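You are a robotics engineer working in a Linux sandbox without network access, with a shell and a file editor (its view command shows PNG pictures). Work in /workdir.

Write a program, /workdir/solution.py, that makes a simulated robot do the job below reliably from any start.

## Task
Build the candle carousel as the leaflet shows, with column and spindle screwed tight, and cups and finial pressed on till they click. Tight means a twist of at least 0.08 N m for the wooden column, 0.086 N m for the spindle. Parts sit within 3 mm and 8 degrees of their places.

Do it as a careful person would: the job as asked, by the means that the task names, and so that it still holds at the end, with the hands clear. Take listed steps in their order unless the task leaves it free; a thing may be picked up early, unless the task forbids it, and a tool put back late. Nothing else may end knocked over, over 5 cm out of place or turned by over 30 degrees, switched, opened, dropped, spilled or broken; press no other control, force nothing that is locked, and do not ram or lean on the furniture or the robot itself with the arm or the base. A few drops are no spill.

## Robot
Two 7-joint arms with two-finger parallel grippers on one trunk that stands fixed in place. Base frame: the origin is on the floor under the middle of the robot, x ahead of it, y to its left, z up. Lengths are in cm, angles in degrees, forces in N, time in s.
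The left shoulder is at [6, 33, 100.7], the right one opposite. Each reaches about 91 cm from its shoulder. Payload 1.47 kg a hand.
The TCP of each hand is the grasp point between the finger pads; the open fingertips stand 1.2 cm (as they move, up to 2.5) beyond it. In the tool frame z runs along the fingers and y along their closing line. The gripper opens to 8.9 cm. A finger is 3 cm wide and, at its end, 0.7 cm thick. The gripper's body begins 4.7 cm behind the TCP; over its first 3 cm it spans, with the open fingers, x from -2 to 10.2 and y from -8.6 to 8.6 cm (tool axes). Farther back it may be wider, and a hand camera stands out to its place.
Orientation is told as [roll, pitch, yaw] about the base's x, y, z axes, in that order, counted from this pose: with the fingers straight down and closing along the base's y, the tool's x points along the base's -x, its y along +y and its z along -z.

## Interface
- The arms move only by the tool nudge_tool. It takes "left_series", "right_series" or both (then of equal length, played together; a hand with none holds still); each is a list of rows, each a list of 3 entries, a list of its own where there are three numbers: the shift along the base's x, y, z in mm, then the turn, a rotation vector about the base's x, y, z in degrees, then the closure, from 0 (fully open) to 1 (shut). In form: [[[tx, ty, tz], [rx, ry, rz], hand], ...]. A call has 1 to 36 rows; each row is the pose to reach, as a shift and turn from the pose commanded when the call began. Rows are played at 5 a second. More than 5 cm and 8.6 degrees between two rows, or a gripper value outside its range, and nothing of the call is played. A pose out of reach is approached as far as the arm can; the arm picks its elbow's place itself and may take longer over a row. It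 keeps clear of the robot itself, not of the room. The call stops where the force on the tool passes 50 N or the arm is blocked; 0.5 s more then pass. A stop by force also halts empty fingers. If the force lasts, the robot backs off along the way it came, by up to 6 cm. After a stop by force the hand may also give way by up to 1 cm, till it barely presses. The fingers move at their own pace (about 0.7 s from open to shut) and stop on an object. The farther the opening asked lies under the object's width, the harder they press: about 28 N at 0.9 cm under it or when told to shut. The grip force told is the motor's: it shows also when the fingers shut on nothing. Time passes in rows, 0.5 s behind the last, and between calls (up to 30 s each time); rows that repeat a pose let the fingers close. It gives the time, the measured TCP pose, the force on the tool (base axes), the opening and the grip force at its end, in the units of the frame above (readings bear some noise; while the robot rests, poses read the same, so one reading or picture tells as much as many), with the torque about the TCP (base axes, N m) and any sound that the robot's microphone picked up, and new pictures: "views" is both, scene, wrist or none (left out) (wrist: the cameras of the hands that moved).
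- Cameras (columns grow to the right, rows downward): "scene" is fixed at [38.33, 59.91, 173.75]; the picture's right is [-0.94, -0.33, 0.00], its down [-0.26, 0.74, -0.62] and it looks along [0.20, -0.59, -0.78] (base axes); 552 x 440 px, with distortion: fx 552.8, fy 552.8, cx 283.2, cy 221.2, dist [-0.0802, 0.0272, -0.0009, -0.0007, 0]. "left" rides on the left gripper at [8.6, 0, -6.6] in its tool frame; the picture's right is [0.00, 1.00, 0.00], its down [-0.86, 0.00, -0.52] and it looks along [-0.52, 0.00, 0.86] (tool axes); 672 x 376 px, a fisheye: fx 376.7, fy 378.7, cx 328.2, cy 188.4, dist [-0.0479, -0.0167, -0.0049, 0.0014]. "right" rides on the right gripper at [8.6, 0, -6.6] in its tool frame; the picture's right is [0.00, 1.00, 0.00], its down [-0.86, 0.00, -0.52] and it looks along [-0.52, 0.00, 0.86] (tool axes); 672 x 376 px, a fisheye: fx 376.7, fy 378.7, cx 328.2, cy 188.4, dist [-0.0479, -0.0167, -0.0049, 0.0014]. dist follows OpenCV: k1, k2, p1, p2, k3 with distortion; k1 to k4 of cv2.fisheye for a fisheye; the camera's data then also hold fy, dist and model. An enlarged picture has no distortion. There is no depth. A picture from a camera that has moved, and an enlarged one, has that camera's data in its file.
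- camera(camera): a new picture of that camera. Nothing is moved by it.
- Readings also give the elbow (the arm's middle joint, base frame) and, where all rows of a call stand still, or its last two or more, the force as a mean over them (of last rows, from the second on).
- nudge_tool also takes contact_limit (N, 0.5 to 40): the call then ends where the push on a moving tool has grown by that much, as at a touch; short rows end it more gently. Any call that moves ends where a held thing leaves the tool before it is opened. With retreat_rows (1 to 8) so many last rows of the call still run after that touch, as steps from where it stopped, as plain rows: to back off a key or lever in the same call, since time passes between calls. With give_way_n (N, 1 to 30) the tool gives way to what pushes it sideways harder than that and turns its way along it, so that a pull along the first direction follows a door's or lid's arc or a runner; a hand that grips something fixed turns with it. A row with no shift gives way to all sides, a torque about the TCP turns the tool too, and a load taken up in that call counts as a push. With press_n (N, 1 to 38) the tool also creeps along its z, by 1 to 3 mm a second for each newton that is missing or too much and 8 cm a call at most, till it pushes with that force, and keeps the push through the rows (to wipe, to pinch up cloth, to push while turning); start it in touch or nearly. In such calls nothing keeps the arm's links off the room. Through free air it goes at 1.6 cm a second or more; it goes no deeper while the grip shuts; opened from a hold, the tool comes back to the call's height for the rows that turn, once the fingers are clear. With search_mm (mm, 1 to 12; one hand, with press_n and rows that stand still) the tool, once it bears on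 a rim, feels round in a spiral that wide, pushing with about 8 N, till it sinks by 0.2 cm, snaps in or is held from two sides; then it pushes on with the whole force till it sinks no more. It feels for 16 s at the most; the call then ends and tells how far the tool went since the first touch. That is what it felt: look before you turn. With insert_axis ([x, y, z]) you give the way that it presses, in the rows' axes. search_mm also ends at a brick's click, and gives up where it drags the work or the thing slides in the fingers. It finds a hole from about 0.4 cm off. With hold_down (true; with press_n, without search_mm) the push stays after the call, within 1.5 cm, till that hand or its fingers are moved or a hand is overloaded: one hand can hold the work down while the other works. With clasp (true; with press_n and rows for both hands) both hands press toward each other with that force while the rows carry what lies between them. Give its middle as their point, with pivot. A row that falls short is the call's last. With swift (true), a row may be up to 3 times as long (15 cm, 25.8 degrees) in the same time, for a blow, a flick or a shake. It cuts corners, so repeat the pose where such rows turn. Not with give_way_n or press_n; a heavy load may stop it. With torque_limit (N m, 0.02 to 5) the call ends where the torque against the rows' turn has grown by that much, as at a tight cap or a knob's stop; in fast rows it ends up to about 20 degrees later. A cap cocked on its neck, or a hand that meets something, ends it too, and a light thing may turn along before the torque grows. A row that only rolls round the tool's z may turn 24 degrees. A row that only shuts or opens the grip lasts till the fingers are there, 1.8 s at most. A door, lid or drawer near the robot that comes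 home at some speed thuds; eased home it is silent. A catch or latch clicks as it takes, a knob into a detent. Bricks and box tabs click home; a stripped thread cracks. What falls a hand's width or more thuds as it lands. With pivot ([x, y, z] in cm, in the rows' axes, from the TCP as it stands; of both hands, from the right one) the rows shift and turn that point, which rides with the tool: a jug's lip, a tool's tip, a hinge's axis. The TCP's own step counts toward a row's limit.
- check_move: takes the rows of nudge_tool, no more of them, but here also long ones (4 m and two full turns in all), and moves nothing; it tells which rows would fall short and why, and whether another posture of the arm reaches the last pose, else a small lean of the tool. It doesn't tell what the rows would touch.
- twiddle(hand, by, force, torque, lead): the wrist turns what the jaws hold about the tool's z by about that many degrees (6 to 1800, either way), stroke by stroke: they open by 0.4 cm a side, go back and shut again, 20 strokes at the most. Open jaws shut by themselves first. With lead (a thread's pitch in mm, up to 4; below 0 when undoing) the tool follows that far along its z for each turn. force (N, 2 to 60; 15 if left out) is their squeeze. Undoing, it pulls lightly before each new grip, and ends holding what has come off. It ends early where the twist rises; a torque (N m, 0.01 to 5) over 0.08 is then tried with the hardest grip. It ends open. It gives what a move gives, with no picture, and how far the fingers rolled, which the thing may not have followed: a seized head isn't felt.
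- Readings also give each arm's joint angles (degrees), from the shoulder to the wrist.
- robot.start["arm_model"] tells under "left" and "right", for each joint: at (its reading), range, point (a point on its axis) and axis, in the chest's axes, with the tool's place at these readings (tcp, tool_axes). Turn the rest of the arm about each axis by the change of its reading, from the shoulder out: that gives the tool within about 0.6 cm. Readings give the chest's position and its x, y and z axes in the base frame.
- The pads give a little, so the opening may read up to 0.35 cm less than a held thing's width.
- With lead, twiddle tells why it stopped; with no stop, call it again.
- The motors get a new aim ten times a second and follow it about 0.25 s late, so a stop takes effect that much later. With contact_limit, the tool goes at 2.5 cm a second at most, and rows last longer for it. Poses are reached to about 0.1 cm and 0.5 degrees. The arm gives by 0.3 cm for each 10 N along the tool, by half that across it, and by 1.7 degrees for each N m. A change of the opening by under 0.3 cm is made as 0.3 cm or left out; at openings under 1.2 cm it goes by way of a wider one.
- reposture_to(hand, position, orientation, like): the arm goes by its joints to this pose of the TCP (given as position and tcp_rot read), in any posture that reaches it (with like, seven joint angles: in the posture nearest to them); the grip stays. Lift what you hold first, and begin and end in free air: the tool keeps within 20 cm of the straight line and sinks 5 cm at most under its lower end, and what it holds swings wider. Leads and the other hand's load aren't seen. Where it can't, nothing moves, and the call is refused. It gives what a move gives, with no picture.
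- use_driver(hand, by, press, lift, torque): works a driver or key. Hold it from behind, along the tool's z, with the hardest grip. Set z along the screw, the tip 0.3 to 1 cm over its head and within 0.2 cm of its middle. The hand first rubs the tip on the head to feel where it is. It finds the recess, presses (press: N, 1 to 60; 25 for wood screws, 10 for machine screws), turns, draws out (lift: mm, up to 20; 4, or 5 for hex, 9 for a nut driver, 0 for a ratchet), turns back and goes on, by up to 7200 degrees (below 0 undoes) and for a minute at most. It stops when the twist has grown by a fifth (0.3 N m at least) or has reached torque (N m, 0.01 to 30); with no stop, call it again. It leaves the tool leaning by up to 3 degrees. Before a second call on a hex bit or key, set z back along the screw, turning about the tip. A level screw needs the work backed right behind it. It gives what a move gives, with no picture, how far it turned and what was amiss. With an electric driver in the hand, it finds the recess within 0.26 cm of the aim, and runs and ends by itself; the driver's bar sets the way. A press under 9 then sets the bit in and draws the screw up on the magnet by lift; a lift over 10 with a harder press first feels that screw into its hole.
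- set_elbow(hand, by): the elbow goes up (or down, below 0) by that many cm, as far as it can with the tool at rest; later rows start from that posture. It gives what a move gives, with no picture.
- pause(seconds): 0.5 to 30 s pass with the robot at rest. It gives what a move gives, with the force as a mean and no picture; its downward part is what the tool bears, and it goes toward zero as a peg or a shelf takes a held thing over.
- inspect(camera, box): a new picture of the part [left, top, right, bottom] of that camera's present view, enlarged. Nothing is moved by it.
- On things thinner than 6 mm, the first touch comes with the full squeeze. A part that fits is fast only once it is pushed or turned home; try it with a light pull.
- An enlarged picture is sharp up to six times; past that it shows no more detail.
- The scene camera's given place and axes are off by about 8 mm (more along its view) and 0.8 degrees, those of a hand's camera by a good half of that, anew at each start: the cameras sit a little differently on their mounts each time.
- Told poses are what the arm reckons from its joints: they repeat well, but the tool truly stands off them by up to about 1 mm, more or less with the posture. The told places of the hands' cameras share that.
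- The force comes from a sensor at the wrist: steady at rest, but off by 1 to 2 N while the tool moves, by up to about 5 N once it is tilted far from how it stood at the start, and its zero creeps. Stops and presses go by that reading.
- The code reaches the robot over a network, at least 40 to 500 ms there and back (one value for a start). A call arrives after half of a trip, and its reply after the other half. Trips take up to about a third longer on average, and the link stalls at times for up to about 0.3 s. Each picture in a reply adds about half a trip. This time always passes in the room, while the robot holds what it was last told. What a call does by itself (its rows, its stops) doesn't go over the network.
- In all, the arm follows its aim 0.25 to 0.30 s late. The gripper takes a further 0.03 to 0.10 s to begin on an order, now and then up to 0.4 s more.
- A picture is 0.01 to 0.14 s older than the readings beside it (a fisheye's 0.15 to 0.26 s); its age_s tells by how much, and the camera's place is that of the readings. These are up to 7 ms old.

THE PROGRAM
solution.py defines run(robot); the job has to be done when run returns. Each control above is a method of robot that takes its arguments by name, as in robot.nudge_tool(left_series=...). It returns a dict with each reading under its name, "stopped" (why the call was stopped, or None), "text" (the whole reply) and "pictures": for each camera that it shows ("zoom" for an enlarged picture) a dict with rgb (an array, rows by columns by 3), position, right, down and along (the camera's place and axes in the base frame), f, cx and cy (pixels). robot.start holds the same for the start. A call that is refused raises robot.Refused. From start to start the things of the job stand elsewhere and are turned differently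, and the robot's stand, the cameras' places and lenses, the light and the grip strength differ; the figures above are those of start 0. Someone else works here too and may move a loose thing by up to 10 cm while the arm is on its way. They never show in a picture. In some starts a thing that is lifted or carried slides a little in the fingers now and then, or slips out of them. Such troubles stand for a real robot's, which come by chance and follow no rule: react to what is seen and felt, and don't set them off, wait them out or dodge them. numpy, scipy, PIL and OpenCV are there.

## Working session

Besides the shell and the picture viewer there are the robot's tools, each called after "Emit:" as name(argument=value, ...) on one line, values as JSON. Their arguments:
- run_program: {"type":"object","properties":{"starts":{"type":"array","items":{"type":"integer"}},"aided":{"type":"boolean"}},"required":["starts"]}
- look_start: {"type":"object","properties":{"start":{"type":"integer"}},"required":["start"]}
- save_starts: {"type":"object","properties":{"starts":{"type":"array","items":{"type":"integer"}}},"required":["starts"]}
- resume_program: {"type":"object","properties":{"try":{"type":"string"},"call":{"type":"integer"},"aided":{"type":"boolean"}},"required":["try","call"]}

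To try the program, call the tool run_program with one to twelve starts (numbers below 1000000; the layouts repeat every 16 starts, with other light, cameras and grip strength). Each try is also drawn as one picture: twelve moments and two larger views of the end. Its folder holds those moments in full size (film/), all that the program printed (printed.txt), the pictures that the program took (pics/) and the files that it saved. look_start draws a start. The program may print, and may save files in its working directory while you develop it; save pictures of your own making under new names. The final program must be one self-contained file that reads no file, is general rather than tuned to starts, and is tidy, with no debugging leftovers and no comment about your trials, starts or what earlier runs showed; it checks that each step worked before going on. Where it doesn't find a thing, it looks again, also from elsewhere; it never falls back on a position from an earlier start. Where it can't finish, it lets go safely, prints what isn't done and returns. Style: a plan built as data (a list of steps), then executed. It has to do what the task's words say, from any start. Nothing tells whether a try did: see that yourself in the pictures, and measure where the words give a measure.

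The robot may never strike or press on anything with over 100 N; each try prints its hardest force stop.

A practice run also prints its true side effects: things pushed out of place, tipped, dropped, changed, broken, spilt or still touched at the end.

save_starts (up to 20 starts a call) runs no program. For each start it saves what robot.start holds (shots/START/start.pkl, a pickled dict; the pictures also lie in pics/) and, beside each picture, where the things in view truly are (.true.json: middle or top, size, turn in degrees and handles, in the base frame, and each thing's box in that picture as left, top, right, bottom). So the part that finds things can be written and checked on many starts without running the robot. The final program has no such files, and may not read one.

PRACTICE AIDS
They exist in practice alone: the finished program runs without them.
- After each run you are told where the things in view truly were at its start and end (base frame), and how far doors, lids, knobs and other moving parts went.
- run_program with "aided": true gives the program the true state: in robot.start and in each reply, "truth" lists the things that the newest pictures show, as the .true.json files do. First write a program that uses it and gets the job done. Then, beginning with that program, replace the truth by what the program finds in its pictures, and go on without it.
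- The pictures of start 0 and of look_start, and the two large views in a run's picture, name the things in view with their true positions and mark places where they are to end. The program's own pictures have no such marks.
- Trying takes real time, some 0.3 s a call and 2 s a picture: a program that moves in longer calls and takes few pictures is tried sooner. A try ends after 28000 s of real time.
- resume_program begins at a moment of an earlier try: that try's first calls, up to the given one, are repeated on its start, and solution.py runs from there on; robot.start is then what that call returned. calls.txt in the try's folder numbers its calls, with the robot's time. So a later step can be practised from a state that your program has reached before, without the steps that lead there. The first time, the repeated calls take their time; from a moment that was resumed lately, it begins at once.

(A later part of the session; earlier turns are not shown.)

```bash
cd /workdir && cat dev/src/30_vision.py dev/src/35_spot.py
```

```text
# ---------------------------------------------------------------- vision

BINS = 12                       # edge directions that are told apart


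class View:
    """An enlarged (pinhole) picture of a hand camera."""

    def __init__(self, picture, mount, gap):
        axes = np.array([picture["right"], picture["down"], picture["along"]]).T
        self.told = frame(picture["position"], Rotation.from_matrix(axes).as_matrix())
        self.remount(mount)
        self.tool = self.told @ inv(CAMERA)
        self.fingers = hand_solids(round(gap, 1))[:9], self.tool
        self.f = picture["f"]
        self.centre = np.array([picture["cx"], picture["cy"]]) - 0.5
        self.rgb = np.asarray(picture["rgb"])
        self.size = np.array(self.rgb.shape[1::-1])
        self.tones = cv2.GaussianBlur(16 * np.sqrt(self.rgb.astype(np.float32) + 8), (0, 0), 1.0)
        gx, gy = (cv2.Sobel(self.tones, -1, *way, scale=0.125) for way in ((1, 0), (0, 1)))
        self.tensor = (gx * gx).sum(2), (gx * gy).sum(2), (gy * gy).sum(2)
        self.grain = 0.4 + float(np.median(np.sqrt(self.tensor[0] + self.tensor[2])[::4, ::4]))
        self.edge_maps = {}

    def remount(self, mount):
        self.pose = self.told @ mount
        self.eye = self.pose[:3, 3]

    def project(self, points):
        local = (points - self.eye) @ self.pose[:3, :3]
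        return local[..., :2] / np.maximum(local[..., 2:], 0.1) * self.f + self.centre

    def shows(self, pixels):
        return ((pixels > 4) & (pixels < self.size - 5)).all(-1)

    def hides(self, points, screens):
        """Which points lie behind the fingers or the screens, each given as (solids, pose)."""
        ways = self.eye - points
        ways /= norm(ways, axis=1, keepdims=True)
        hidden = np.zeros(len(points), bool)
        for solids, pose in [self.fingers, *screens]:
            hidden |= pierce(points, ways, solids, pose, 0.08) > 0.3
        return hidden

    def edges(self, spread):
        """For each direction, how surely an edge lies within so many pixels of each pixel."""
        if spread not in self.edge_maps:
            xx, xy, yy = self.tensor
            angles = np.arange(BINS) * np.pi / BINS
            slope = [np.sqrt(np.abs(xx * c * c + 2 * xy * c * s + yy * s * s))
                     for c, s in zip(np.cos(angles).tolist(), np.sin(angles).tolist())]
            disc = cv2.getStructuringElement(cv2.MORPH_ELLIPSE, (2 * spread + 1,) * 2)
            maps = []
            for k in range(BINS):
                excess = np.maximum(slope[k] - 2 * slope[k - BINS // 2] - self.grain, 0)
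                sure = cv2.dilate(excess / (excess + 2 * self.grain), disc)
                maps.append(cv2.GaussianBlur(sure, (0, 0), 0.6 * spread))
            self.edge_maps = {spread: np.pad(maps, ((0, 0), (1, 1), (1, 1)))}
        return self.edge_maps[spread]

    def match(self, pixels, normals, reach):
        """The offset along each normal to the likeliest edge, and how sure that edge is."""
        steps = np.arange(-reach - 2, reach + 3)
        lines = pixels[:, None] + steps[:, None] * normals[:, None]
        aside = (normals[:, ::-1] * [1, -1])[:, None]
        tones = sum(cv2.remap(self.tones, (lines + k * aside).astype(np.float32), None, cv2.INTER_LINEAR,
                              borderMode=cv2.BORDER_REPLICATE) for k in (-2, 0, 2)) / 3
        slope = norm(tones[:, 2:] - tones[:, :-2], axis=2) / 2
        before, peak, after = slope[:, :-2], slope[:, 1:-1], slope[:, 2:]
        excess = np.maximum(peak - 1.2 * self.grain, 0) * (peak >= before) * (peak > after)
        liking = np.sqrt(excess) * np.exp(-(steps[2:-2] / reach) ** 2)
        best = np.arange(len(pixels)), liking.argmax(1)
        bend = np.minimum(before[best] - 2 * peak[best] + after[best], -1e-6)
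        fine = np.clip((before[best] - after[best]) / (2 * bend), -0.5, 0.5)
        return steps[2:-2][best[1]] + fine, np.minimum(excess[best] / self.grain, 1)


class Trace:
    """The edges that some bodies, each given as (shape, pose), would show in a view."""

    def __init__(self, view, bodies, screens=()):
        self.view = view
        rows, self.whole = [], 0.0
        for index, (shape, pose) in enumerate(bodies):
            points, tangents, weights = shape.outline(apply(inv(pose), view.eye))
            self.whole += weights.sum()
            row = np.c_[apply(pose, points), tangents @ pose[:3, :3].T, weights]
            row = row[view.shows(view.project(row[:, :3]))]
            others = [(other.solids, at) for k, (other, at) in enumerate(bodies) if k != index]
            rows.append(row[~view.hides(row[:, :3], [*others, *screens])])
        rows = np.vstack(rows)
        self.points, self.tangents, self.weights = rows[:, :3], rows[:, 3:6], rows[:, 6]

    def pixels(self, motion=np.eye(4)):
        """Where the edge points are in the picture after a motion, and their normals there."""
        pixels = self.view.project(apply(motion, self.points))
        along = self.view.project(apply(motion, self.points + 0.01 * self.tangents)) - pixels
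        return pixels, along[:, ::-1] * [1, -1] / np.maximum(norm(along, axis=1, keepdims=True), 1e-9)

    def rates(self, axes, motion=np.eye(4)):
        """Pixels of travel for each cm along and each degree about the given axes."""
        points = apply(motion, self.points)
        ways = [*axes[:3, :3].T, *(np.radians(np.cross(a, points - axes[:3, 3])) for a in axes[:3, :3].T)]
        pixels = self.view.project(points)
        return np.stack([self.view.project(points + 0.01 * way) - pixels for way in ways], 2) * 100


@dataclass
class Fit:
    pose: np.ndarray
    quality: float              # share of the visible edges that the pictures bear out
    seen: float                 # share of the edges that is visible

    def holds(self, quality=0.55, seen=0.15):
        return self.quality >= quality and self.seen >= seen


def motion_of(axes, change):
    return axes @ frame(change[:3], change[3:]) @ inv(axes)


def sweep(trace, axes, span):
    """The best few changes of pose on a grid over the span, each as (score, change, the grid's step in pixels)."""
    thin = slice(None, None, 1 + len(trace.points) // 300)
    pixels, normals = (a[thin] for a in trace.pixels())
    rates = trace.rates(axes)[thin]
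    across = np.abs(np.einsum("nij,ni->nj", rates, normals))
    travel = np.quantile(across, 0.95, axis=0) * span
    step = next((s for s in (3, 4, 6, 8, 12, 16, 24) if np.prod(2 * np.round(travel / s) + 1) < 20000), 32)
    halves = np.round(travel / step).astype(int)
    cells = np.stack(np.meshgrid(*(np.arange(-n, n + 1) for n in halves), indexing="ij"), -1).reshape(-1, 6)
    changes = cells * span / np.maximum(halves, 1)
    maps = trace.view.edges(step // 2)
    bins = np.round(np.arctan2(normals[:, 1], normals[:, 0]) / np.pi * BINS).astype(int) % BINS
    scores = []
    for batch in np.array_split(changes, 1 + len(changes) // 2000):
        u, v = (np.clip(pixels[:, k] + batch @ rates[:, k].T + 1.5, 0, trace.view.size[k] + 1).astype(int)
                for k in (0, 1))
        scores.append(np.average(maps[bins, v, u], 1, trace.weights[thin]))
    scores = np.concatenate(scores) * (1 - 0.03 * norm(cells / np.maximum(halves, 1), axis=1))
    best = []
    while len(best) < 3 and scores.max() > 0:
        index = scores.argmax()
        best.append((scores[index], changes[index], step))
        scores[np.abs(cells - cells[index]).max(1) <= 2] = 0
    return best


def refine(traces, axes, span, change, reaches):
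    """Draws traces, made at the given change of pose, onto the edges. Gives change and quality."""
    undo = inv(motion_of(axes, change))
    prior = np.diag(4 / np.maximum(span, 1e-4) ** 2)
    quality = 0.0
    for reach in reaches:
        motion = motion_of(axes, change) @ undo
        rates, offsets, weights, slack = [], [], [], []
        for trace in traces:
            pixels, normals = trace.pixels(motion)
            offset, sure = trace.view.match(pixels, normals, reach)
            rates.append(np.einsum("nij,ni->nj", trace.rates(axes @ frame(change[:3]), motion), normals))
            offsets.append(offset)
            weights.append(sure * trace.weights)
            slack.append(0.8 + 0.015 * trace.view.f / norm(trace.points - trace.view.eye, axis=1))
        rates, offsets, weights, slack = (np.concatenate(a) for a in (rates, offsets, weights, slack))
        step = np.zeros(6)
        for _ in range(4):
            trust = weights / (1 + ((offsets - rates @ step) / (0.3 * reach)) ** 2) / reach ** 2
            step = np.linalg.solve((rates.T * trust) @ rates + prior,
                                   (rates.T * trust) @ offsets - prior @ change)
        change = change + step
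        close = np.abs(offsets - rates @ step) < slack
        quality = weights[close].sum() / sum(trace.weights.sum() for trace in traces)
    return change, quality


def fit(views, bodies, span, screens=(), axes=None):
    """Moves bodies as one, by up to span (3 cm and 3 degrees, in axes), to where the views show them."""
    pose, span = bodies[0][1], np.asarray(span, float)
    axes = frame(pose[:3, 3]) if axes is None else axes

    def traced(change):
        moved = [(shape, motion_of(axes, change) @ at) for shape, at in bodies]
        return [trace for trace in (Trace(view, moved, screens) for view in views) if len(trace.points) > 8]

    starts, sectors = [], int(np.ceil(span[5] / 8)) or 1
    for yaw in (2 * np.arange(sectors) + 1 - sectors) * span[5] / sectors:
        turned = np.array([0, 0, 0, 0, 0, yaw])
        for trace in traced(turned)[:1]:
            starts += [(score, change + turned, step)
                       for score, change, step in sweep(trace, axes, span / [1, 1, 1, 1, 1, sectors])]
    best = Fit(pose, 0.0, 0.0)
    for _, change, step in sorted(starts, key=lambda start: -start[0])[:3]:
        quality = 0.0
        for reaches in ((step + 2, step // 2 + 3, 4), (4, 3, 3)):
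            traces = traced(change)
            if traces:
                change, quality = refine(traces, axes, span, change, reaches)
        if traces and quality > best.quality + 0.02:
            seen = max(trace.weights.sum() / trace.whole for trace in traces)
            best = Fit(motion_of(axes, change) @ pose, quality, seen)
        if best.quality > 0.8:
            break
    return best


CELL = 0.25                     # of the table's map


def colour_map(view, colour, z):
    """The table's area at height z: 1 where the view shows that colour, 0 where not, NaN where it can't tell."""
    xs, ys = (np.arange(low, high, CELL) for low, high in TABLE_AREA)
    points = np.stack(np.meshgrid(xs, ys, [z], indexing="ij"), -1)[:, :, 0]
    pixels = view.project(points)
    known = view.shows(pixels)
    known[known] = ~view.hides(points[known], ())
    logs = np.log(cv2.remap(cv2.GaussianBlur(view.rgb, (0, 0), 1.2), pixels.astype(np.float32), None,
                            cv2.INTER_LINEAR) + 4.0)
    red, blue = (tint - np.median(tint[known]) for tint in (logs[..., 0] - logs[..., 1], logs[..., 2] - logs[..., 1]))
    found = {"green": (red < -0.2) & (blue < -0.1),
             "red": (red > 0.55) & (blue > -0.3),
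             "brass": (red > 0) & (blue < -0.55),
             "wood": (red > 0) & (red - blue > 0.22)}[colour]
    return np.where(known, found, np.nan)


def footprint(bodies):
    """A filter that answers 1 to the bodies as seen from above, standing clear of their like."""
    corners = [apply(pose, solid.corners)[:, 1::-1] / CELL for shape, pose in bodies for solid in shape.solids]
    half = int(max(np.abs(c).max() for c in corners)) + 6
    inside = np.zeros((2 * half + 1,) * 2, np.uint8)
    for c in corners:
        cv2.fillConvexPoly(inside, cv2.convexHull(np.round(c + half).astype(np.int32)), 1)
    near, far = (cv2.dilate(inside, cv2.getStructuringElement(cv2.MORPH_ELLIPSE, (n, n))) for n in (3, 11))
    return inside / inside.sum() - (far - near) / (far - near).sum()


def spot(views, colour, rests, count):
    """The likeliest places for a thing of that colour. Each rest is its bodies, lying one way at the origin."""
    maps, peaks = {}, []
    for bodies in rests:
        z = round(float(apply(bodies[0][1], bodies[0][0].cloud)[:, 2].mean()))
        if z not in maps:
            layers = np.array([colour_map(view, colour, z) for view in views])
            maps[z] = np.nansum(layers, 0) / np.maximum(np.isfinite(layers).sum(0), 1)
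        answer = cv2.filter2D(maps[z], -1, footprint(bodies), borderType=cv2.BORDER_CONSTANT)
        for cell in np.argwhere((answer > 0.3) & (answer == cv2.dilate(answer, np.ones((9, 9))))):
            by = [*(cell * CELL + np.array(TABLE_AREA)[:, 0]), 0]
            peaks.append((answer[tuple(cell)], [(shape, shifted(pose, by)) for shape, pose in bodies]))
    kept = []
    for _, bodies in sorted(peaks, key=lambda peak: -peak[0]):
        pose = bodies[0][1]
        if all(norm(pose[:3, 3] - other[0][1][:3, 3]) > 2.5 or norm(turn_between(pose, other[0][1])) > 25
               for other in kept):
            kept.append(bodies)
        if len(kept) == count:
            break
    return kept


def solve_mount(views, shape, pose):
    """A hand camera's true pose on its mount, from views of a level thing; and the worst view's miss in pixels."""
    x = np.r_[np.zeros(6), pose[:3, 3], bearing(pose[:3, 0])]
    poses = [fit([view], [(shape, pose)], (2.5, 2.5, 2, 0, 0, 3)).pose for view in views]
    for _ in range(3):
        marks = []
        for view, seen in zip(views, poses):
            trace = Trace(view, [(shape, seen)])
            pixels, normals = trace.pixels()
            offsets, sure = view.match(pixels, normals, 3)
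            good = sure > 0.5
            marks.append((apply(inv(seen), trace.points[good]),
                          (pixels + offsets[:, None] * normals)[good], normals[good]))
        if min(len(points) for points, _, _ in marks) < 50:
            return np.eye(4), pose, np.inf

        def misses(x):
            for view, (points, pixels, normals) in zip(views, marks):
                view.remount(frame(x[:3], x[3:6]))
                yield ((view.project(apply(upright(x[6:9], x[9]), points)) - pixels) * normals).sum(1)

        x = least_squares(lambda x: np.concatenate([*misses(x), x[:6], np.full(100, 3 * (x[8] - TABLE))]),
                          x, loss="soft_l1", f_scale=0.5).x
        miss = max(np.median(np.abs(m)) for m in misses(x))
        poses = [fit([view], [(shape, upright(x[6:9], x[9]))], (0.2, 0.2, 0.2, 0, 0, 0.5)).pose for view in views]
    return frame(x[:3], x[3:6]), upright(x[6:9], x[9]), miss
```

```bash
cd /workdir && cat dev/src/40_arm.py dev/src/50_room.py dev/src/60_bench.py
```

```text
# ---------------------------------------------------------------- an arm

class Arm:
    """One arm: its motions, its fingers and its camera."""

    def __init__(self, robot, side):
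        self.robot, self.side, self.shoulder = robot, side, SHOULDERS[side]
        self.lens = robot.start["pictures"][side]
        self.mount = np.eye(4)
        self.bias = np.zeros(3)         # of the told TCP against the camera's told place
        self.take_in(robot.start)
        self.opening = FULL_GAP
        self.held = None

    def read(self, name):
        return np.array(self.reply[f"{self.side}_{name}"])

    def take_in(self, reply):
        self.reply = reply
        turn = Rotation.from_euler("xyz", self.read("tcp_rot"), degrees=True).as_matrix()
        self.pose = self.aim = frame(self.read("position") + self.bias, turn @ TOOL_DOWN)
        self.gap = float(self.read("finger_gap"))

    def azimuth(self, point):
        return bearing(np.asarray(point)[:2] - self.shoulder[:2])

    def wrist_turn(self, pose):
        """About how far the last joint stands from its middle."""
        return wrap(bearing(pose[:3, 1]) + 90 - self.azimuth(apply(pose, (0, 0, -24.7))))

    def wrist(self, pose):
        flange = apply(pose, (0, 0, -24.7))
        forearm = polar(0.85, self.azimuth(flange), -0.5)
        outward = forearm - (forearm @ pose[:3, 2]) * pose[:3, 2]
        return flange - 7.6 * outward / max(norm(outward), 0.1)

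    def spare_reach(self, pose):
        return 64.2 - norm(self.wrist(pose) - self.shoulder)

    def manages(self, pose):
        return self.spare_reach(pose) > 0 and abs(self.wrist_turn(pose)) < 140

    def command(self, name, **arguments):
        self.take_in(getattr(self.robot, name)(**arguments))
        if self.held and self.opening == 0 and self.gap < 0.25:
            raise Slipped(f"the {self.held.kind.name} has slipped out of the {self.side} hand")

    def play(self, poses, **options):
        """Goes through the poses, one a row. Tells whether it went all the way."""
        for first in range(0, len(poses), 36):
            chunk = poses[first:first + 36]
            rows = [[(10 * (pose[:3, 3] - self.aim[:3, 3])).tolist(), turn_between(self.aim, pose).tolist(),
                     float(np.clip(1 - self.opening / FULL_GAP, 0, 1))] for pose in chunk]
            self.command("nudge_tool", **{f"{self.side}_series": rows}, **options)
            if self.reply["stopped"] or "out of reach" in self.reply["text"]:
                return False
            if "press_n" not in options:
                self.aim = chunk[-1]
        return True

    def between(self, start, goal, share):
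        """A pose on the way from start to goal that turns the wrist through its middle, not past its stops."""
        yaw = self.wrist_turn(goal) - self.wrist_turn(start)
        yaw += wrap(bearing(goal[:3, 1]) - bearing(start[:3, 1]) - yaw)
        rest = turn_between(start, upright((0, 0, 0), -yaw) @ goal)
        turn = upright((0, 0, 0), share * yaw) @ frame(turn=share * rest) @ start
        return frame(start[:3, 3] + share * (goal[:3, 3] - start[:3, 3]), turn[:3, :3])

    def line(self, start, goal, pace):
        turn = 10 * norm(turn_between(start, self.between(start, goal, 0.1)))
        count = int(np.ceil(max(norm(goal[:3, 3] - start[:3, 3]) / pace, turn / 7.5, 0.5)))
        return [self.between(start, goal, (k + 1) / count) for k in range(count)]

    def move(self, *goals, pace=3.0, settle=0, **options):
        """Goes in straight lines, so many cm a row. Once settled, later moves count from where it truly is."""
        poses = [pose for a, b in zip([self.aim, *goals], goals) for pose in self.line(a, b, pace)]
        arrived = self.play(poses + poses[-1:] * settle, **options)
        if settle:
            self.aim = self.pose
        return arrived

    def feel_in(self, force, width):
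        """Pushes straight down, feeling round for the way in. Tells whether a click was heard."""
        self.play([self.aim] * 10, press_n=force, search_mm=width, insert_axis=[0, 0, -1])
        return self.heard("snap") or self.heard("click")

    def heard(self, sound):
        return any(line.startswith("heard") and sound in line for line in self.reply["text"].splitlines())

    def roll_back(self):
        """Turns the wrist away from its stop."""
        turn = -self.read("joint angles")[6] / 2
        self.play([about(self.aim[:3, 3], share * turn * UP) @ self.aim for share in np.linspace(0.1, 1, 12)])

    def set_fingers(self, opening):
        self.opening = opening
        self.play([self.aim] * 2)

    def pixel(self, ray):
        """Where a ray (x and y over z, in the camera's axes) meets the fisheye's picture."""
        angle = np.arctan(norm(ray))
        bent = angle * (1 + sum(k * angle ** (2 * n + 2) for n, k in enumerate(self.lens["dist"])))
        scale = np.array([self.lens["f"], self.lens["fy"]]) * bent / max(norm(ray), 1e-9)
        return [self.lens["cx"], self.lens["cy"]] + scale * ray

    def look(self, points, margin):
        """An enlarged picture that shows the points with a margin around them."""
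        local = apply(inv(self.pose @ CAMERA @ self.mount), points)
        depth = np.maximum(local[:, 2:], 1.0)
        low = np.clip(((local[:, :2] - margin) / depth).min(0), -0.8, 0.5)
        high = np.clip(((local[:, :2] + margin) / depth).max(0), -0.5, 0.8)
        middle, half = np.clip((low + high) / 2, -0.5, 0.5), max((high - low).max() / 2, 0.16)
        left, right = (self.pixel(middle + [side * half, 0]) for side in (-1, 1))
        height, width = np.shape(self.lens["rgb"])[:2]
        row = int(np.clip((left[1] + right[1] + 2 * self.pixel(middle)[1]) / 4, 10, height - 10))
        part = [int(max(left[0], 0)), row - 10, int(min(right[0], width)), row + 10]
        view = View(self.robot.inspect(camera=self.side, box=part)["pictures"]["zoom"], self.mount, self.gap)
        self.bias += 0.3 * np.clip((view.tool - self.pose)[:3, 3], -0.1, 0.1)
        self.pose = self.aim = view.tool
        return view

    def viewpoint(self, point, distance, turn, tilt):
        """A pose from which the camera has the point ahead, clear of the fingers; it leans as its reach demands."""
        azimuth = self.azimuth(point)
        axes = attitude(azimuth + turn, tilt)
        sight = axes @ CAMERA[:3, :3] @ [0, -0.1, 0.995]
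        pose = frame(point - distance * sight - axes @ CAMERA[:3, 3], axes)
        for lean in range(0, 50, 2):
            leaning = about(point, polar(lean, azimuth - 90)) @ pose
            if self.spare_reach(leaning) > 1.5:
                return leaning
        raise Trouble(f"the {self.side} camera can't get near enough")

    def park_pose(self):
        heading = 12 * np.sign(self.shoulder[1])
        return frame(self.shoulder + polar(54, heading, 3), attitude(heading, 0))

    def unwind(self):
        """Takes the posture with the elbow up and the wrist in its middle, at the parking pose."""
        pose = self.park_pose()
        angles = Rotation.from_matrix(pose[:3, :3] @ TOOL_DOWN).as_euler("xyz", degrees=True)
        self.command("reposture_to", hand=self.side, position=pose[:3, 3].tolist(), orientation=angles.tolist(),
                     like=[-12, 10, 0, 100, 0, 80, 0])

    def is_wound(self):
        joints = self.read("joint angles")
        return max(abs(joints[0]), abs(joints[2]), abs(joints[4])) > 95


# ---------------------------------------------------------------- keeping clear

WRIST_LINK = [Solid([*product((-3.8, 3.8), (-3.8, 3.8), [-18]), *product((-3.8, 12), (-5.5, 5.5), (-21.3, -29))])]
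MARGINS = (1.2, 0.7, 0.3)       # from roomy to tight
PLAY = 1.3                      # the fingers come and go this much wider than the part
LOOK_HEIGHT = 4.0               # the last look at a part is from this far above the grip
HOVER = 1.8                     # a carried part waits this far above its seat's mouth


def lift_needed(arm, pose, gap, cloud, margin, load=()):
    """How far a hand with its load, given as bodies in the tool's frame, must rise to be above the cloud."""
    solids = hand_solids(round(gap, 1))
    toward = (arm.wrist(pose) - apply(pose, (0, 0, -24.7))) / 7.6
    link = frame(pose[:3, 3], np.array([toward, np.cross(pose[:3, 2], toward), pose[:3, 2]]).T)
    groups = [(solids, pose), (WRIST_LINK, link), *((shape.solids, pose @ at) for shape, at in load)]
    cloud = cloud[norm(cloud[:, :2] - pose[:2, 3], axis=1) < 16 + 25 * norm(pose[:2, 2])]
    lowest = min(apply(at, solid.corners)[:, 2].min() for group, at in groups[:2] for solid in group)
    return max(TABLE + 0.03 - lowest, *(pierce(cloud, -UP, group, at, margin).max(initial=0) for group, at in groups))


def ease(arm, pose, gap, cloud, rise, target, load=()):
    """How good a pose is to come down to from so far above, looking at the target; -inf if it can't be done."""
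    above = shifted(pose, rise * UP)
    if not (arm.manages(pose) and arm.manages(above)):
        return -np.inf
    room = next((margin for margin in MARGINS if lift_needed(arm, pose, gap, cloud, margin, load) <= 0), -np.inf)
    sight = apply(above, CAMERA[:3, 3]) - target
    along = np.clip((cloud - target) @ sight / (sight @ sight), 0.2, 1)
    blocked = (norm(cloud - target - np.outer(along, sight), axis=1) < 0.9).any()
    stretch = max(0.0, 1.5 - arm.spare_reach(above))
    return 2 * room - 0.8 * blocked - 0.4 * stretch - 0.6 * (arm.wrist_turn(pose) / 120) ** 2


def overhang(pose, thing):
    """How far the camera reaches into a slope that rises just behind the thing, where the leaflet may lean."""
    corners = apply(pose, hand_solids(FULL_GAP)[-1].corners)
    foot = max(81.0, thing.cloud[:, 0].max() + 1)
    return (corners[:, 0] - foot - 0.5 * (corners[:, 2] - TABLE)).max()


def route(arm, goal, cloud, load, headroom):
    """Poses that take the hand to the goal, over or around what stands in the way."""
    gap = max(arm.gap, arm.opening)

    def over(stops, margin):
        poses = stops[:1] + [pose for a, b in zip(stops, stops[1:]) for pose in arm.line(a, b, 1.5)]
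        heights = np.array([pose[2, 3] + lift_needed(arm, pose, gap, cloud + headroom * UP, margin, load)
                            for pose in poses])
        raised = np.where(heights > [pose[2, 3] for pose in poses], heights, 0)
        heights = np.max([heights, np.r_[raised[1:], 0], np.r_[0, raised[:-1]]], axis=0)
        heights = np.minimum(np.maximum.accumulate(heights), np.maximum.accumulate(heights[::-1])[::-1])
        poses = [shifted(pose, (z - pose[2, 3]) * UP) for pose, z in zip(poses, heights)]
        poses = [stops[0], *poses, goal]
        length = norm(np.diff([pose[:3, 3] for pose in poses], axis=0), axis=1).sum()
        return (length if all(arm.spare_reach(pose) > -0.3 for pose in poses[1:]) else np.inf), poses

    start = arm.aim
    for margin in (1.2, 0.6, 0.25):
        routes = [over([start, goal], margin)]
        if routes[0][0] > norm(goal[:3, 3] - start[:3, 3]) + 25:
            routes += [over([start, shifted(end, polar(9, angle)), goal], margin)
                       for end in (start, goal) for angle in range(0, 360, 45)]
        length, poses = min(routes, key=lambda found: found[0])
        if length < np.inf:
            return poses[1:]
    raise Trouble(f"the {arm.side} hand finds no free way")


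# ---------------------------------------------------------------- the bench

class Bench:
    """What is known of the things on the table, and the looking and travelling among them."""

    def __init__(self, robot):
        self.arms = {side: Arm(robot, side) for side in SHOULDERS}
        self.things = []

    def every(self, kind):
        return [thing for thing in self.things if thing.kind is kind]

    def group(self, thing):
        """The thing and all that it carries."""
        return [thing] + [other for other in self.things if other.rides_on(thing)]

    def cloud(self, without=()):
        return np.vstack([np.zeros((0, 3))] + [thing.cloud for thing in self.things if thing not in without])

    def screens(self, without=()):
        return [(thing.kind.shape.solids, thing.pose) for thing in self.things if thing not in without]

    def take_turn(self, side):
        """The arm of that side, once the other one is out of its way."""
        for arm in self.arms.values():
            if arm.side != side or arm.is_wound():
                self.park(arm)
        return self.arms[side]

    def park(self, arm):
        if norm(arm.pose[:3, 3] - arm.park_pose()[:3, 3]) > 2:
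            self.travel(arm, arm.park_pose(), settle=0)
        if arm.is_wound():
            arm.unwind()

    def travel(self, arm, goal, settle=4, headroom=1.5):
        carried = self.group(arm.held) if arm.held else []
        load = [(thing.kind.shape, inv(arm.pose) @ thing.pose) for thing in carried]
        if not arm.move(*route(arm, goal, self.cloud(carried), load, headroom), settle=settle):
            raise Trouble(f"the {arm.side} hand was held up on its way")

    def measure(self, views, things, span, axes=None):
        """Fits things, as one body, to the views."""
        return fit(views, [thing.body for thing in things], span, self.screens(things), axes)

    def view_from(self, arm, point, margin, distance=36, turn=0, tilt=20):
        arm.opening = FULL_GAP
        self.travel(arm, arm.viewpoint(np.asarray(point, float), distance, turn, tilt), settle=5)
        return arm.look([point], margin)

    def detect(self, views, kind, count):
        """Poses of things of a kind that stand free on the table: those that two views show, and those that one does."""
        turns = np.arange(0, kind.repeat or 1, 10)
        rests = [[(kind.shape, pose)] + [(part.shape, pose @ slot) for part, slot in SLOTS.get(kind, ())]
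                 for pose in (upright(TABLE * UP, yaw) for yaw in (turns if kind in SLOTS else [0]))]
        slack = 2.0 if kind is BASE else 0.4
        sure, unsure = [], []
        for bodies in spot(views, kind.colour, rests, count + 4):
            at = bodies[0][1][:3, 3]
            near = sorted(views, key=lambda view: norm(view.project(at) - view.size / 2))[:2]
            first = fit(near[:1], bodies, (1.5, 1.5, slack, 0, 0, 8 if kind in SLOTS else kind.repeat / 2))
            if not first.holds(0.55, 0.3) or abs(first.pose[2, 3] - TABLE) > 1.5 * slack:
                continue
            bodies = [(shape, first.pose @ inv(bodies[0][1]) @ pose) for shape, pose in bodies]
            second = fit(near[1:], bodies, (slack, slack, 0.1, 0, 0, min(kind.repeat, 2)))
            print("   detect", kind.name, first.pose[:3, 3].round(2), (second.pose - first.pose)[:3, 3].round(2), round(first.quality, 2), round(first.seen, 2), round(second.quality, 2), round(second.seen, 2))  #D
            if second.seen < 0.1:
                unsure.append(first.pose)
            elif second.quality > 0.45 and norm((first.pose - second.pose)[:, 3]) < 1.5 * slack:
                sure.append(first)
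        poses = []
        for found in sorted(sure, key=lambda found: -found.quality):
            if all(norm((found.pose - pose)[:, 3]) > 2 for pose in poses):
                poses.append(found.pose)
        return poses[:count], unsure

    def survey(self, side, wanted, lookouts):
        """Looks over the table, from more places if need be, for so many things of each kind."""
        arm = self.take_turn(side)
        wanted, lookouts, views = dict(wanted), list(lookouts), []
        while wanted and lookouts and len(views) < 8:
            views.append(self.view_from(arm, (*lookouts.pop(0), TABLE), 23))
            for kind, count in list(wanted.items()) if len(views) > 1 else ():
                poses, unsure = self.detect(views, kind, count)
                if len(poses) < count:
                    lookouts[:0] = [pose[:2, 3] for pose in unsure[:1]]
                    continue
                del wanted[kind]
                for pose in poses:
                    thing = Thing(kind, shifted(pose, (TABLE - pose[2, 3]) * UP))
                    self.things += [thing] + [Thing(part, slot, thing) for part, slot in SLOTS.get(kind, ())]
        if wanted:
            raise Trouble("not found: " + ", ".join(kind.name for kind in wanted))
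```

```bash
cd /workdir && cat dev/src/70_build.py; cat dev/shim.py dev/mk.sh sm lg dev/rs.py dev/ed.py
```

```text
# ---------------------------------------------------------------- the work

TILTS = (0, 5, -5, 10, -10, 15, -15, 20, -20, 25, 30, 35, 40, 45, 50)
TWIST = 0.14                    # N m, well over what counts as tight
PRESS = 30


class Builder(Bench):
    """The steps of the job."""

    @property
    def base(self):
        return self.every(BASE)[0]

    def get_ready(self):
        for arm in self.arms.values():
            arm.unwind()

    # The base

    def free_site(self):
        """The place nearest to the work site that the base can be drawn to in a straight line."""
        here = self.base.at[:2]
        cloud = self.cloud(self.group(self.base))[:, :2] - here
        room = np.minimum(10.9, norm(cloud, axis=1) - 0.05)
        sites = [WORK_SITE + (dx, dy) for dx in np.arange(0, 20, 0.5) for dy in np.arange(-15, 5, 0.5)]
        for site in sorted(sites, key=lambda site: norm(site - WORK_SITE)):
            way = site - here
            along = np.clip(cloud @ way / max(way @ way, 1e-6), 0, 1)
            if (norm(cloud - np.outer(along, way), axis=1) > room).all():
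                return site
        return here

    def draw_base_near(self):
        """Takes the base by its stud to where both hands reach it."""
        base, site = self.base, self.free_site()
        if norm(site - WORK_SITE) > norm(base.at[:2] - WORK_SITE) - 1:
            return
        arm = self.take_turn("right")
        goal = shifted(base.pose, [*(site - base.at[:2]), 0])
        spin, tilt, _ = self.plan_grip(arm, base, [goal])
        self.grasp(arm, base, spin, tilt)
        start = arm.aim
        end = shifted(start, [*(site - base.at[:2]), 0])
        arm.move(shifted(start, 0.5 * UP), shifted(end, 0.5 * UP), end, pace=1.0)
        self.let_go(arm, None)

    def calibrate(self, side):
        """Finds how the hand's camera truly sits, from views of the base."""
        arm = self.take_turn(side)
        views = [self.view_from(arm, apply(self.base.pose, (0, 0, 2)), 12, *way)
                 for way in ((34, 0, 30), (23, 70, 15), (23, 0, 0), (23, -70, 15))]
        mount, pose, miss = solve_mount(views, BASE.shape, self.base.pose)
        print("   mount", mount[:3, 3], turn_between(np.eye(4), mount), pose[:3, 3], bearing(pose[:3, 0]), miss)  #D
        if miss > 1.5 or abs(pose[2, 3] - TABLE) > 0.4:
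            raise Trouble(f"the {side} camera's views of the base disagree")
        arm.mount, self.base.pose = mount, pose

    # Taking a part

    def plan_grip(self, arm, thing, goals):
        """The spin and tilt of a grip that suits both the part's place and one of the goals; and that goal."""
        kind = thing.kind
        cloud, gap = self.cloud(self.group(thing)), kind.width + PLAY
        middle = (kind.grip[0], 0, min(kind.grip[1] + 1, kind.height))
        best = -np.inf, None
        for tilt in TILTS:
            cost = 0.04 * abs(tilt)
            if 4 * MARGINS[0] - cost < best[0]:
                continue
            picks = []
            for spin in kind.spins or range(0, 360, 15):
                pose = thing.pose @ grip_pose(kind, spin, tilt)
                if overhang(pose, thing) < 0:
                    picks.append((ease(arm, pose, gap, cloud, LOOK_HEIGHT + 1, apply(thing.pose, middle)), spin))
            for pick, spin in sorted(picks, reverse=True)[:4 if kind.repeat else 1]:
                if pick > -np.inf:
                    place, goal = self.best_goal(arm, thing, grip_pose(kind, spin, tilt), goals)
                    if pick + place - cost > best[0]:
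                        best = pick + place - cost, (spin, tilt, goal)
        if best[1] is None:
            raise Trouble(f"the {arm.side} hand can't reach the {kind.name} or its place")
        print("   plan", kind.name, round(best[0], 2), best[1][:2])  #D
        return best[1]

    def best_goal(self, arm, thing, grip, goals):
        kind = thing.kind
        cloud = self.cloud(self.group(thing))
        eases = [ease(arm, goal @ grip, kind.width + PLAY, cloud, kind.entry + HOVER + 1,
                      apply(goal, (0, 0, kind.entry + 1))) for goal in goals]
        return max(eases), goals[np.argmax(eases)]

    def grasp(self, arm, thing, spin, tilt):
        """Looks at the part from close by, comes down on it and shuts the fingers."""
        kind, grip = thing.kind, grip_pose(thing.kind, spin, tilt)
        arm.opening = min(kind.width + 2.5, FULL_GAP)
        self.travel(arm, shifted(thing.pose @ grip, LOOK_HEIGHT * UP))
        view = arm.look(thing.cloud, 1.5)
        lean = 2.0 if thing.carrier else 0.0
        found = self.measure([view], self.group(thing), (0.8, 0.8, 0.4, lean, lean, min(kind.repeat, 5)))
        if not found.holds(0.45):
            raise Trouble(f"the {kind.name} is not where it was")
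        thing.pose = found.pose
        goal = thing.pose @ grip
        arm.opening = kind.width + PLAY
        arm.move(shifted(goal, LOOK_HEIGHT * UP))
        if not arm.move(goal, pace=0.5, contact_limit=6) and arm.pose[2, 3] > goal[2, 3] + 0.3:
            raise Trouble(f"the fingers met something on the way down to the {kind.name}")
        arm.set_fingers(0)
        if abs(arm.gap - kind.width) > 0.3:
            raise Trouble(f"the fingers did not close on the {kind.name}")
        arm.held = thing
        thing.rest_on(arm, arm.pose @ inv(grip))

    def let_go(self, arm, carrier):
        thing, arm.held = arm.held, None
        thing.rest_on(carrier)
        arm.set_fingers(thing.kind.width + PLAY)
        arm.move(shifted(arm.aim, LOOK_HEIGHT * UP), pace=1.0, settle=4)

    # Putting it in

    def free_seats(self, kind):
        """The seats for that kind that are still empty, each as (host, pose on the host)."""
        host_kind, offsets = SEATS[kind]
        taken = [thing.at for thing in self.every(kind) if thing.rides_on(self.base)]
        return [(host, offset) for host in self.every(host_kind) for offset in offsets
                if all(norm((host.pose @ offset)[:3, 3] - at) > 1.5 for at in taken)]

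    def goals(self, kind, host, offset):
        """The poses in which a part fills its seat."""
        return [host.pose @ offset @ upright((0, 0, 0), yaw) for yaw in ([0] if kind is VANE else range(0, 360, 15))]

    def update_host(self, views, host, mouth, without):
        """Corrects the carousel's place by where the views show the host; mouth is the point that matters."""
        things = [thing for thing in self.group(host) if thing.kind is not TREE and thing is not without]
        span = (0.6, 0.6, 0.3, 1.5, 1.5, 25) if host.kind is HUB else (0.6, 0.6, 0.3, 0, 0, min(host.kind.repeat, 2))
        found = self.measure(views, things, span, frame(host.at if host.kind is HUB else mouth))
        if not found.holds(0.45, 0.05):
            raise Trouble(f"the {host.kind.name} can't be made out")
        self.base.pose = shifted(self.base.pose, found.pose[:3, 3] - host.at)
        host.pose = found.pose

    def update_held(self, arm):
        """Corrects how the held part sits in the fingers. Gives the view."""
        thing = arm.held
        view = arm.look(thing.cloud, 1.2)
        pads = arm.pose @ frame((0, 0, 1.5))
        for span in ((0.4, 0.15, 0.4, 0.3, 5, 0.3), (1.0, 0.15, 1.2, 0.5, 14, 0.5)):
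            found = self.measure([view], [thing], span, pads)
            if found.holds(0.65):
                break
        if not found.holds(0.45):
            raise Trouble(f"the {thing.kind.name} can't be made out in the fingers")
        thing.pose = found.pose
        return view

    def line_up(self, arm, host, seat):
        """Brings the held part straight over its seat, by what the camera shows of both."""
        thing, kind = arm.held, arm.held.kind

        def hover():
            return shifted(host.pose @ seat, (kind.entry + HOVER) * UP) @ inv(thing.offset)

        back = 0 if kind is VANE else kind.shape.cloud[:, 0].max() + 0.3
        stand = shifted(hover(), polar(-back, bearing(hover()[:3, 0])))
        lift = lift_needed(arm, stand, kind.width, self.cloud([thing]), 0.5, [(kind.shape, thing.offset)])
        self.travel(arm, stand if lift <= 0 and arm.manages(stand) else hover())
        mouth = apply(host.pose @ seat, (0, 0, kind.entry))
        close = self.update_held(arm)
        wide = arm.look([mouth], 8 if host.kind is BASE else 4)
        self.update_host([wide, close], host, mouth, thing)
        arm.move(hover(), pace=1.0, settle=4)
        arm.move(hover())

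    def lower(self, arm, goal):
        """Lowers the held part till it bears. Gives how far it stands above the goal."""
        arm.move(shifted(goal, -0.4 * UP) @ inv(arm.held.offset), pace=0.2, contact_limit=3)
        print("   lowered", (arm.held.at - goal[:3, 3]))  #D
        return arm.held.at[2] - goal[2, 3]

    def set_in(self, arm, goal):
        if self.lower(arm, goal) > 0.2:
            arm.feel_in(6, 3)
            print("   felt", (arm.held.at - goal[:3, 3]))  #D

    def press_home(self, arm, goal):
        self.lower(arm, goal)
        clicked = arm.feel_in(PRESS, 2)
        print("   pressed", clicked, (arm.held.at - goal[:3, 3]))  #D

    def screw_tight(self, arm, goal):
        thing = arm.held
        self.lower(arm, goal)
        arm.feel_in(6, 3)
        print("   felt", (arm.held.at - goal[:3, 3]))  #D
        pose = thing.pose
        straight = upright(thing.at) @ grip_pose(thing.kind, bearing(arm.pose[:3, 0]), 0)
        if norm(turn_between(arm.pose, straight)) > 1.5 or norm((straight - arm.pose)[:2, 3]) > 0.12:
            arm.set_fingers(thing.kind.width + PLAY)
            arm.move(straight, pace=0.5, settle=4)
            arm.move(straight)
            arm.set_fingers(0)
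            thing.pose = pose
        arm.opening = thing.kind.width + PLAY
        for _ in range(3):
            arm.command("twiddle", hand=arm.side, by=1800, lead=1.0, torque=TWIST)
            if "rose to the torque" in arm.reply["text"]:
                arm.roll_back()
                return
        raise Trouble(f"the {thing.kind.name} doesn't come tight")

    def check(self, arm, thing, seat):
        """How far the part, let go, stands from its seat by a new picture, in cm and degrees."""
        host = thing.carrier
        view = arm.look(thing.cloud, 5 if host.kind is BASE else 3)
        found = self.measure([view], [thing], (0.4, 0.4, 0.7, 5, 5, min(thing.kind.repeat, 15)))
        thing.pose = found.pose
        self.update_host([view], host, thing.at, thing)
        thing.pose = found.pose
        print("   check", thing.kind.name, (thing.offset - seat)[:3, 3], round(angle_between(thing.offset[:3, 2], UP), 1), round(found.quality, 2))  #D
        thing.offset = upright(seat[:3, 3], bearing(thing.offset[:3, 0]))

    def add(self, kind, fit_in):
        arm = self.take_turn(kind.hand)
        thing = [thing for thing in self.every(kind) if not thing.rides_on(self.base)][0]
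        host, offset = self.free_seats(kind)[0]
        spin, tilt, _ = self.plan_grip(arm, thing, self.goals(kind, host, offset))
        self.grasp(arm, thing, spin, tilt)
        arm.move(shifted(arm.aim, 2.5 * UP), pace=0.6)
        _, goal = self.best_goal(arm, thing, inv(thing.offset), self.goals(kind, host, offset))
        seat = inv(host.pose) @ goal
        self.line_up(arm, host, seat)
        fit_in(self, arm, host.pose @ seat)
        self.let_go(arm, host)
        self.check(arm, thing, seat)

    def do(self, step):
        step.action(self, *step.arguments)


@dataclass
class Step:
    name: str
    action: object
    arguments: tuple = ()


def add(count, kind, fit_in=Builder.set_in):
    return [Step(kind.name + (f" {k + 1}" if count > 1 else ""), Builder.add, (kind, fit_in)) for k in range(count)]


PLAN = [
    Step("arms to their places", Builder.get_ready),
    Step("find the base", Builder.survey, ("right", {BASE: 1}, MIDDLE)),
    Step("right camera", Builder.calibrate, ("right",)),
    Step("find the right side's parts", Builder.survey, ("right", {HOLDER: 1, HUB: 1, DISC: 1, FINIAL: 1}, RIGHT_SIDE)),
    Step("left camera", Builder.calibrate, ("left",)),
    Step("find the left side's parts", Builder.survey, ("left", {RACK: 1, TREE: 3}, LEFT_SIDE)),
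    Step("base within reach", Builder.draw_base_near),
    *add(3, TREE),
    Step("base to the work site", Builder.draw_base_near),
    *add(3, CUP, Builder.press_home),
    *add(1, COLUMN, Builder.screw_tight),
    *add(1, DISC),
    *add(1, SPINDLE, Builder.screw_tight),
    *add(3, CANDLE),
    *add(1, HUB),
    *add(6, VANE),
    *add(1, FINIAL, Builder.press_home),
]


def carry_out(builder, steps):
    for number, step in enumerate(steps):
        try:
            builder.do(step)
        except Trouble as trouble:
            print(f"Stopped: {trouble}. Not done:", ", ".join(step.name for step in steps[number:]))
            return


def run(robot):
    carry_out(Builder(robot), PLAN)


import pickle as _pk, time as _tm, re as _re
np.set_printoptions(precision=2, suppress=True, linewidth=170)
class _Spy:
    def __init__(s, r): s.r = r; s.start = r.start; s.Refused = r.Refused; s.n = globals().get('_CALL0', 0); s.z = 0
    def __getattr__(s, name):
        def call(**a):
            r = getattr(s.r, name)(**a); s.n += 1
            if name == 'inspect':
                r['pictures']['zoom']['id'] = s.z; _TRUTH[s.z] = r.get('truth'); s.z += 1
                return r
            k = a.get('hand') or ('left' if 'left_series' in a else 'right')
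            if k + '_position' in r:
                extra = [x.replace(' hand): the force on the tool changed by as much as was asked', ' touch').replace("; the commanded pose now lies on the row's line, as far along as the tool got", '')[:330] for x in r['text'].split('\n') if not x.startswith(('left_', 'right_', 'chest', 'time_s', 'pictures', 'left joints', 'right joints'))]
                o = {x: (len(y) if x.endswith('series') else y) for x, y in a.items() if x not in ('hand', 'like', 'position', 'orientation')}
                print(f'  #{s.n}', name[:5], *[f'{x[:7]}={y}' for x, y in o.items()], 't', r['time_s'], r[k + '_position'], r[k + '_tcp_rot'], 'F', r[k + '_wrist_force'], 'T', r[k + '_ft_torque'], 'g', r[k + '_finger_gap'], *extra, 'q', [round(x) for x in r[k + '_joint angles']])
            return r
        return call
_FITS = []; _TRUTH = {}
_NAMES = {'base': 'carousel base', 'tree': 'wooden tree', 'cup': 'candle cup', 'column': 'carousel column', 'disc': 'scalloped disc', 'spindle': 'spindle', 'candle': 'slim candle', 'hub': 'vane hub', 'vane': 'vane', 'finial': 'finial'}
def _true(views, name, pose):
    L = _TRUTH.get(views[0].id) or []
    L = L.get('things', []) if isinstance(L, dict) else L
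    L = [t for t in L if name in _NAMES and t['name'].endswith(_NAMES[name]) and 'centre' in t]
    if not L: return ''
    c = _KINDS[name].shape.cloud; mid = apply(pose, (c.max(0) + c.min(0)) / 2)
    t = min(L, key=lambda t: norm(t['centre'] - mid))
    return '' if norm(t['centre'] - mid) > 3 else f"TRUE dxy {(mid - t['centre'])[:2]} z {t['foot_top_z']} yaw {t['yaw']} tilt {t['tilt']}"

_fit0, _vinit = fit, View.__init__
def _vi(s, picture, mount, gap):
    _vinit(s, picture, mount, gap); s.id = picture.get('id'); s.gap0 = gap
View.__init__ = _vi
_KINDS = {k.name: k for k in list(globals().values()) if isinstance(k, Kind)}
def _nm(o): return next((n for n, k in _KINDS.items() if k.shape is o or k.shape.solids is o), None)
def fit(views, bodies, span, screens=(), axes=None):
    f = _fit0(views, bodies, span, screens, axes)
    _FITS.append(dict(views=[(v.id, inv(v.told) @ v.pose, v.gap0) for v in views], bodies=[(_nm(a), b) for a, b in bodies], span=span, screens=[(_nm(a), b) for a, b in screens], axes=axes, out=(f.pose, f.quality, f.seen)))
    ax = np.eye(3) if axes is None else axes[:3, :3]
    if not _QUIET: print(f'    fit{len(_FITS) - 1} v{[v.id for v in views]}', _nm(bodies[0][0]), f.pose[:3, 3], 'd', (f.pose - bodies[0][1])[:3, 3] @ ax, (turn_between(bodies[0][1], f.pose) @ ax).round(1), 'q %.2f seen %.2f' % (f.quality, f.seen), _true(views, _nm(bodies[0][0]), f.pose))
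    return f
_QUIET = []
_det0, _look0 = Bench.detect, Arm.look
def _det(s, *a, **k):
    _QUIET.append(1)
    try: return _det0(s, *a, **k)
    finally: _QUIET.pop()
Bench.detect = _det
def _look(s, *a, **k):
    aim, read = s.aim, s.pose
    v = _look0(s, *a, **k)
    if norm((v.tool - aim)[:3, 3]) > 0.2: print(f'    look v{v.id} cam-aim', (v.tool - aim)[:3, 3], turn_between(aim, v.tool))
    return v
Arm.look = _look
def _dump(b):
    ix = lambda c: None if c is None else c.side if isinstance(c, Arm) else b.things.index(c)
    return dict(things=[(t.kind.name, ix(t.carrier), {k: v for k, v in vars(t).items() if k not in ('kind', 'carrier')}) for t in b.things],
                arms={k: (a.mount, a.opening, ix(a.held), {x: (np.zeros((376, 672, 0)) if x == 'rgb' else y) for x, y in a.lens.items()}) for k, a in b.arms.items()})
def _load(robot, st):
    robot.start['pictures'] = {k: v[3] for k, v in st['arms'].items()}
    b = Builder(robot)
    for n, c, v in st['things']:
        t = Thing(_KINDS[n], None); vars(t).update(v); b.things.append(t)
    for t, (n, c, v) in zip(b.things, st['things']):
        t.carrier = None if c is None else b.arms[c] if isinstance(c, str) else b.things[c]
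    for k, (m, o, h, _) in st['arms'].items():
        a = b.arms[k]; a.mount, a.opening, a.held = m, o, None if h is None else b.things[h]
    return b
_run0 = run
_STATES = {}
def run(robot):
    spy = _Spy(robot); t0 = _tm.time()
    do0 = Builder.do
    def do(s, step):
        i = next((i for i, x in enumerate(PLAN) if x is step), -1)
        _STATES[i] = dict(_dump(s), call=spy.n)
        print(f'== step {i} {step.name} call {spy.n} real {_tm.time() - t0:.0f} cpu {_tm.process_time():.0f}')
        return do0(s, step)
    Builder.do = do
    try:
        _main(spy) if '_main' in globals() else _run0(spy)
    finally:
        _pk.dump(dict(fits=_FITS, states=_STATES, truth=_TRUTH), open('dump.pkl', 'wb'))
        print(f'== end real {_tm.time() - t0:.0f} cpu {_tm.process_time():.0f} pics {spy.z}', '\n' + ' ' * 3000)
#!/bin/bash
# dev build: sources + shim + optional extra file
cd /workdir/dev; cat src/*.py shim.py "$@" > ../solution.py; python3 -c "import runpy;runpy.run_path('../solution.py')"
#!/usr/bin/env python3
# one line per step
import sys,glob,re
for a in sys.argv[1:]:
  for d in sorted(glob.glob('/workdir/runs/'+a)):
    print('#####',d.split('/')[-1],end='')
    for l in open(d+'/printed.txt'):
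        l=re.sub(r' +',' ',l.strip()).replace('[ ','[').replace(' ]',']').replace(', ',',')
        if l.startswith('== step'): print('\n'+re.sub(r' real.*','',l[8:]).replace('call ','#'),end=':')
        elif l.startswith('== end'): print('\n'+l)
        elif l.startswith('plan'): print(' '+' '.join(l.split()[2:]),end='')
        elif l.startswith('#'):
            m=re.search(r'heard: \w+',l)
            if m: print(' <'+m.group(0)[7:]+'>',end='')
            m=re.search(r'rolled: (\d+)',l)
            if m: print(' tw'+m.group(1),end='')
            if 'out of reach' in l: print(' OOR',end='')
            if 'held thing' in l: print(' LEFT',end='')
        elif l and not l.startswith(('fit','detect','look','mount')): print(' '+l[:150],end='')
#!/bin/bash
# lg run [from-pattern] [width]
d=$(ls -d /workdir/runs/$1 | tail -1); grep -v '^ *$' $d/printed.txt | sed -n "/${2:-.}/,\$p" | sed 's/, /,/g; s/  */ /g; s/\[ /[/g; s/ \]/]/g' | cut -c1-${3:-220}
# rs.py run step [last_step|extra.py] : build a solution that resumes at that step
import sys,glob,pickle,subprocess
d=sorted(glob.glob('/workdir/runs/'+sys.argv[1]))[-1]; step=int(sys.argv[2]); x=sys.argv[3] if len(sys.argv)>3 else '999'
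st=pickle.load(open(d+'/dump.pkl','rb'))['states'][step]
code=f"_ST=_pk.loads({pickle.dumps(st)!r})\n_CALL0={st['call']}\n"
if x.isdigit(): code+=f"""
def _main(robot):
    b=_load(robot,_ST)
    carry_out(b,PLAN[{step}:{int(x)+1}])
"""
else: code+=open(x).read()
open('/workdir/dev/_extra.py','w').write(code)
subprocess.run(['/workdir/dev/mk.sh','_extra.py']); print('try',d.split('/')[-1],'call',st['call'])
def sub(f,a,b,cnt=1):
    import glob
    f=glob.glob('/workdir/dev/src/'+f+'*')[0] if f[0].isdigit() else '/workdir/dev/'+f
    s=open(f).read(); assert a in s,(f,a); open(f,'w').write(s.replace(a,b,cnt))
def between(f,a,b,new):
    """replace from the start of a up to the start of b (or the end)"""
    import glob
    f=glob.glob('/workdir/dev/src/'+f+'*')[0] if f[0].isdigit() else '/workdir/dev/'+f
    s=open(f).read(); i=s.index(a); j=s.index(b,i+1) if b else len(s); open(f,'w').write(s[:i]+new+s[j:])
```

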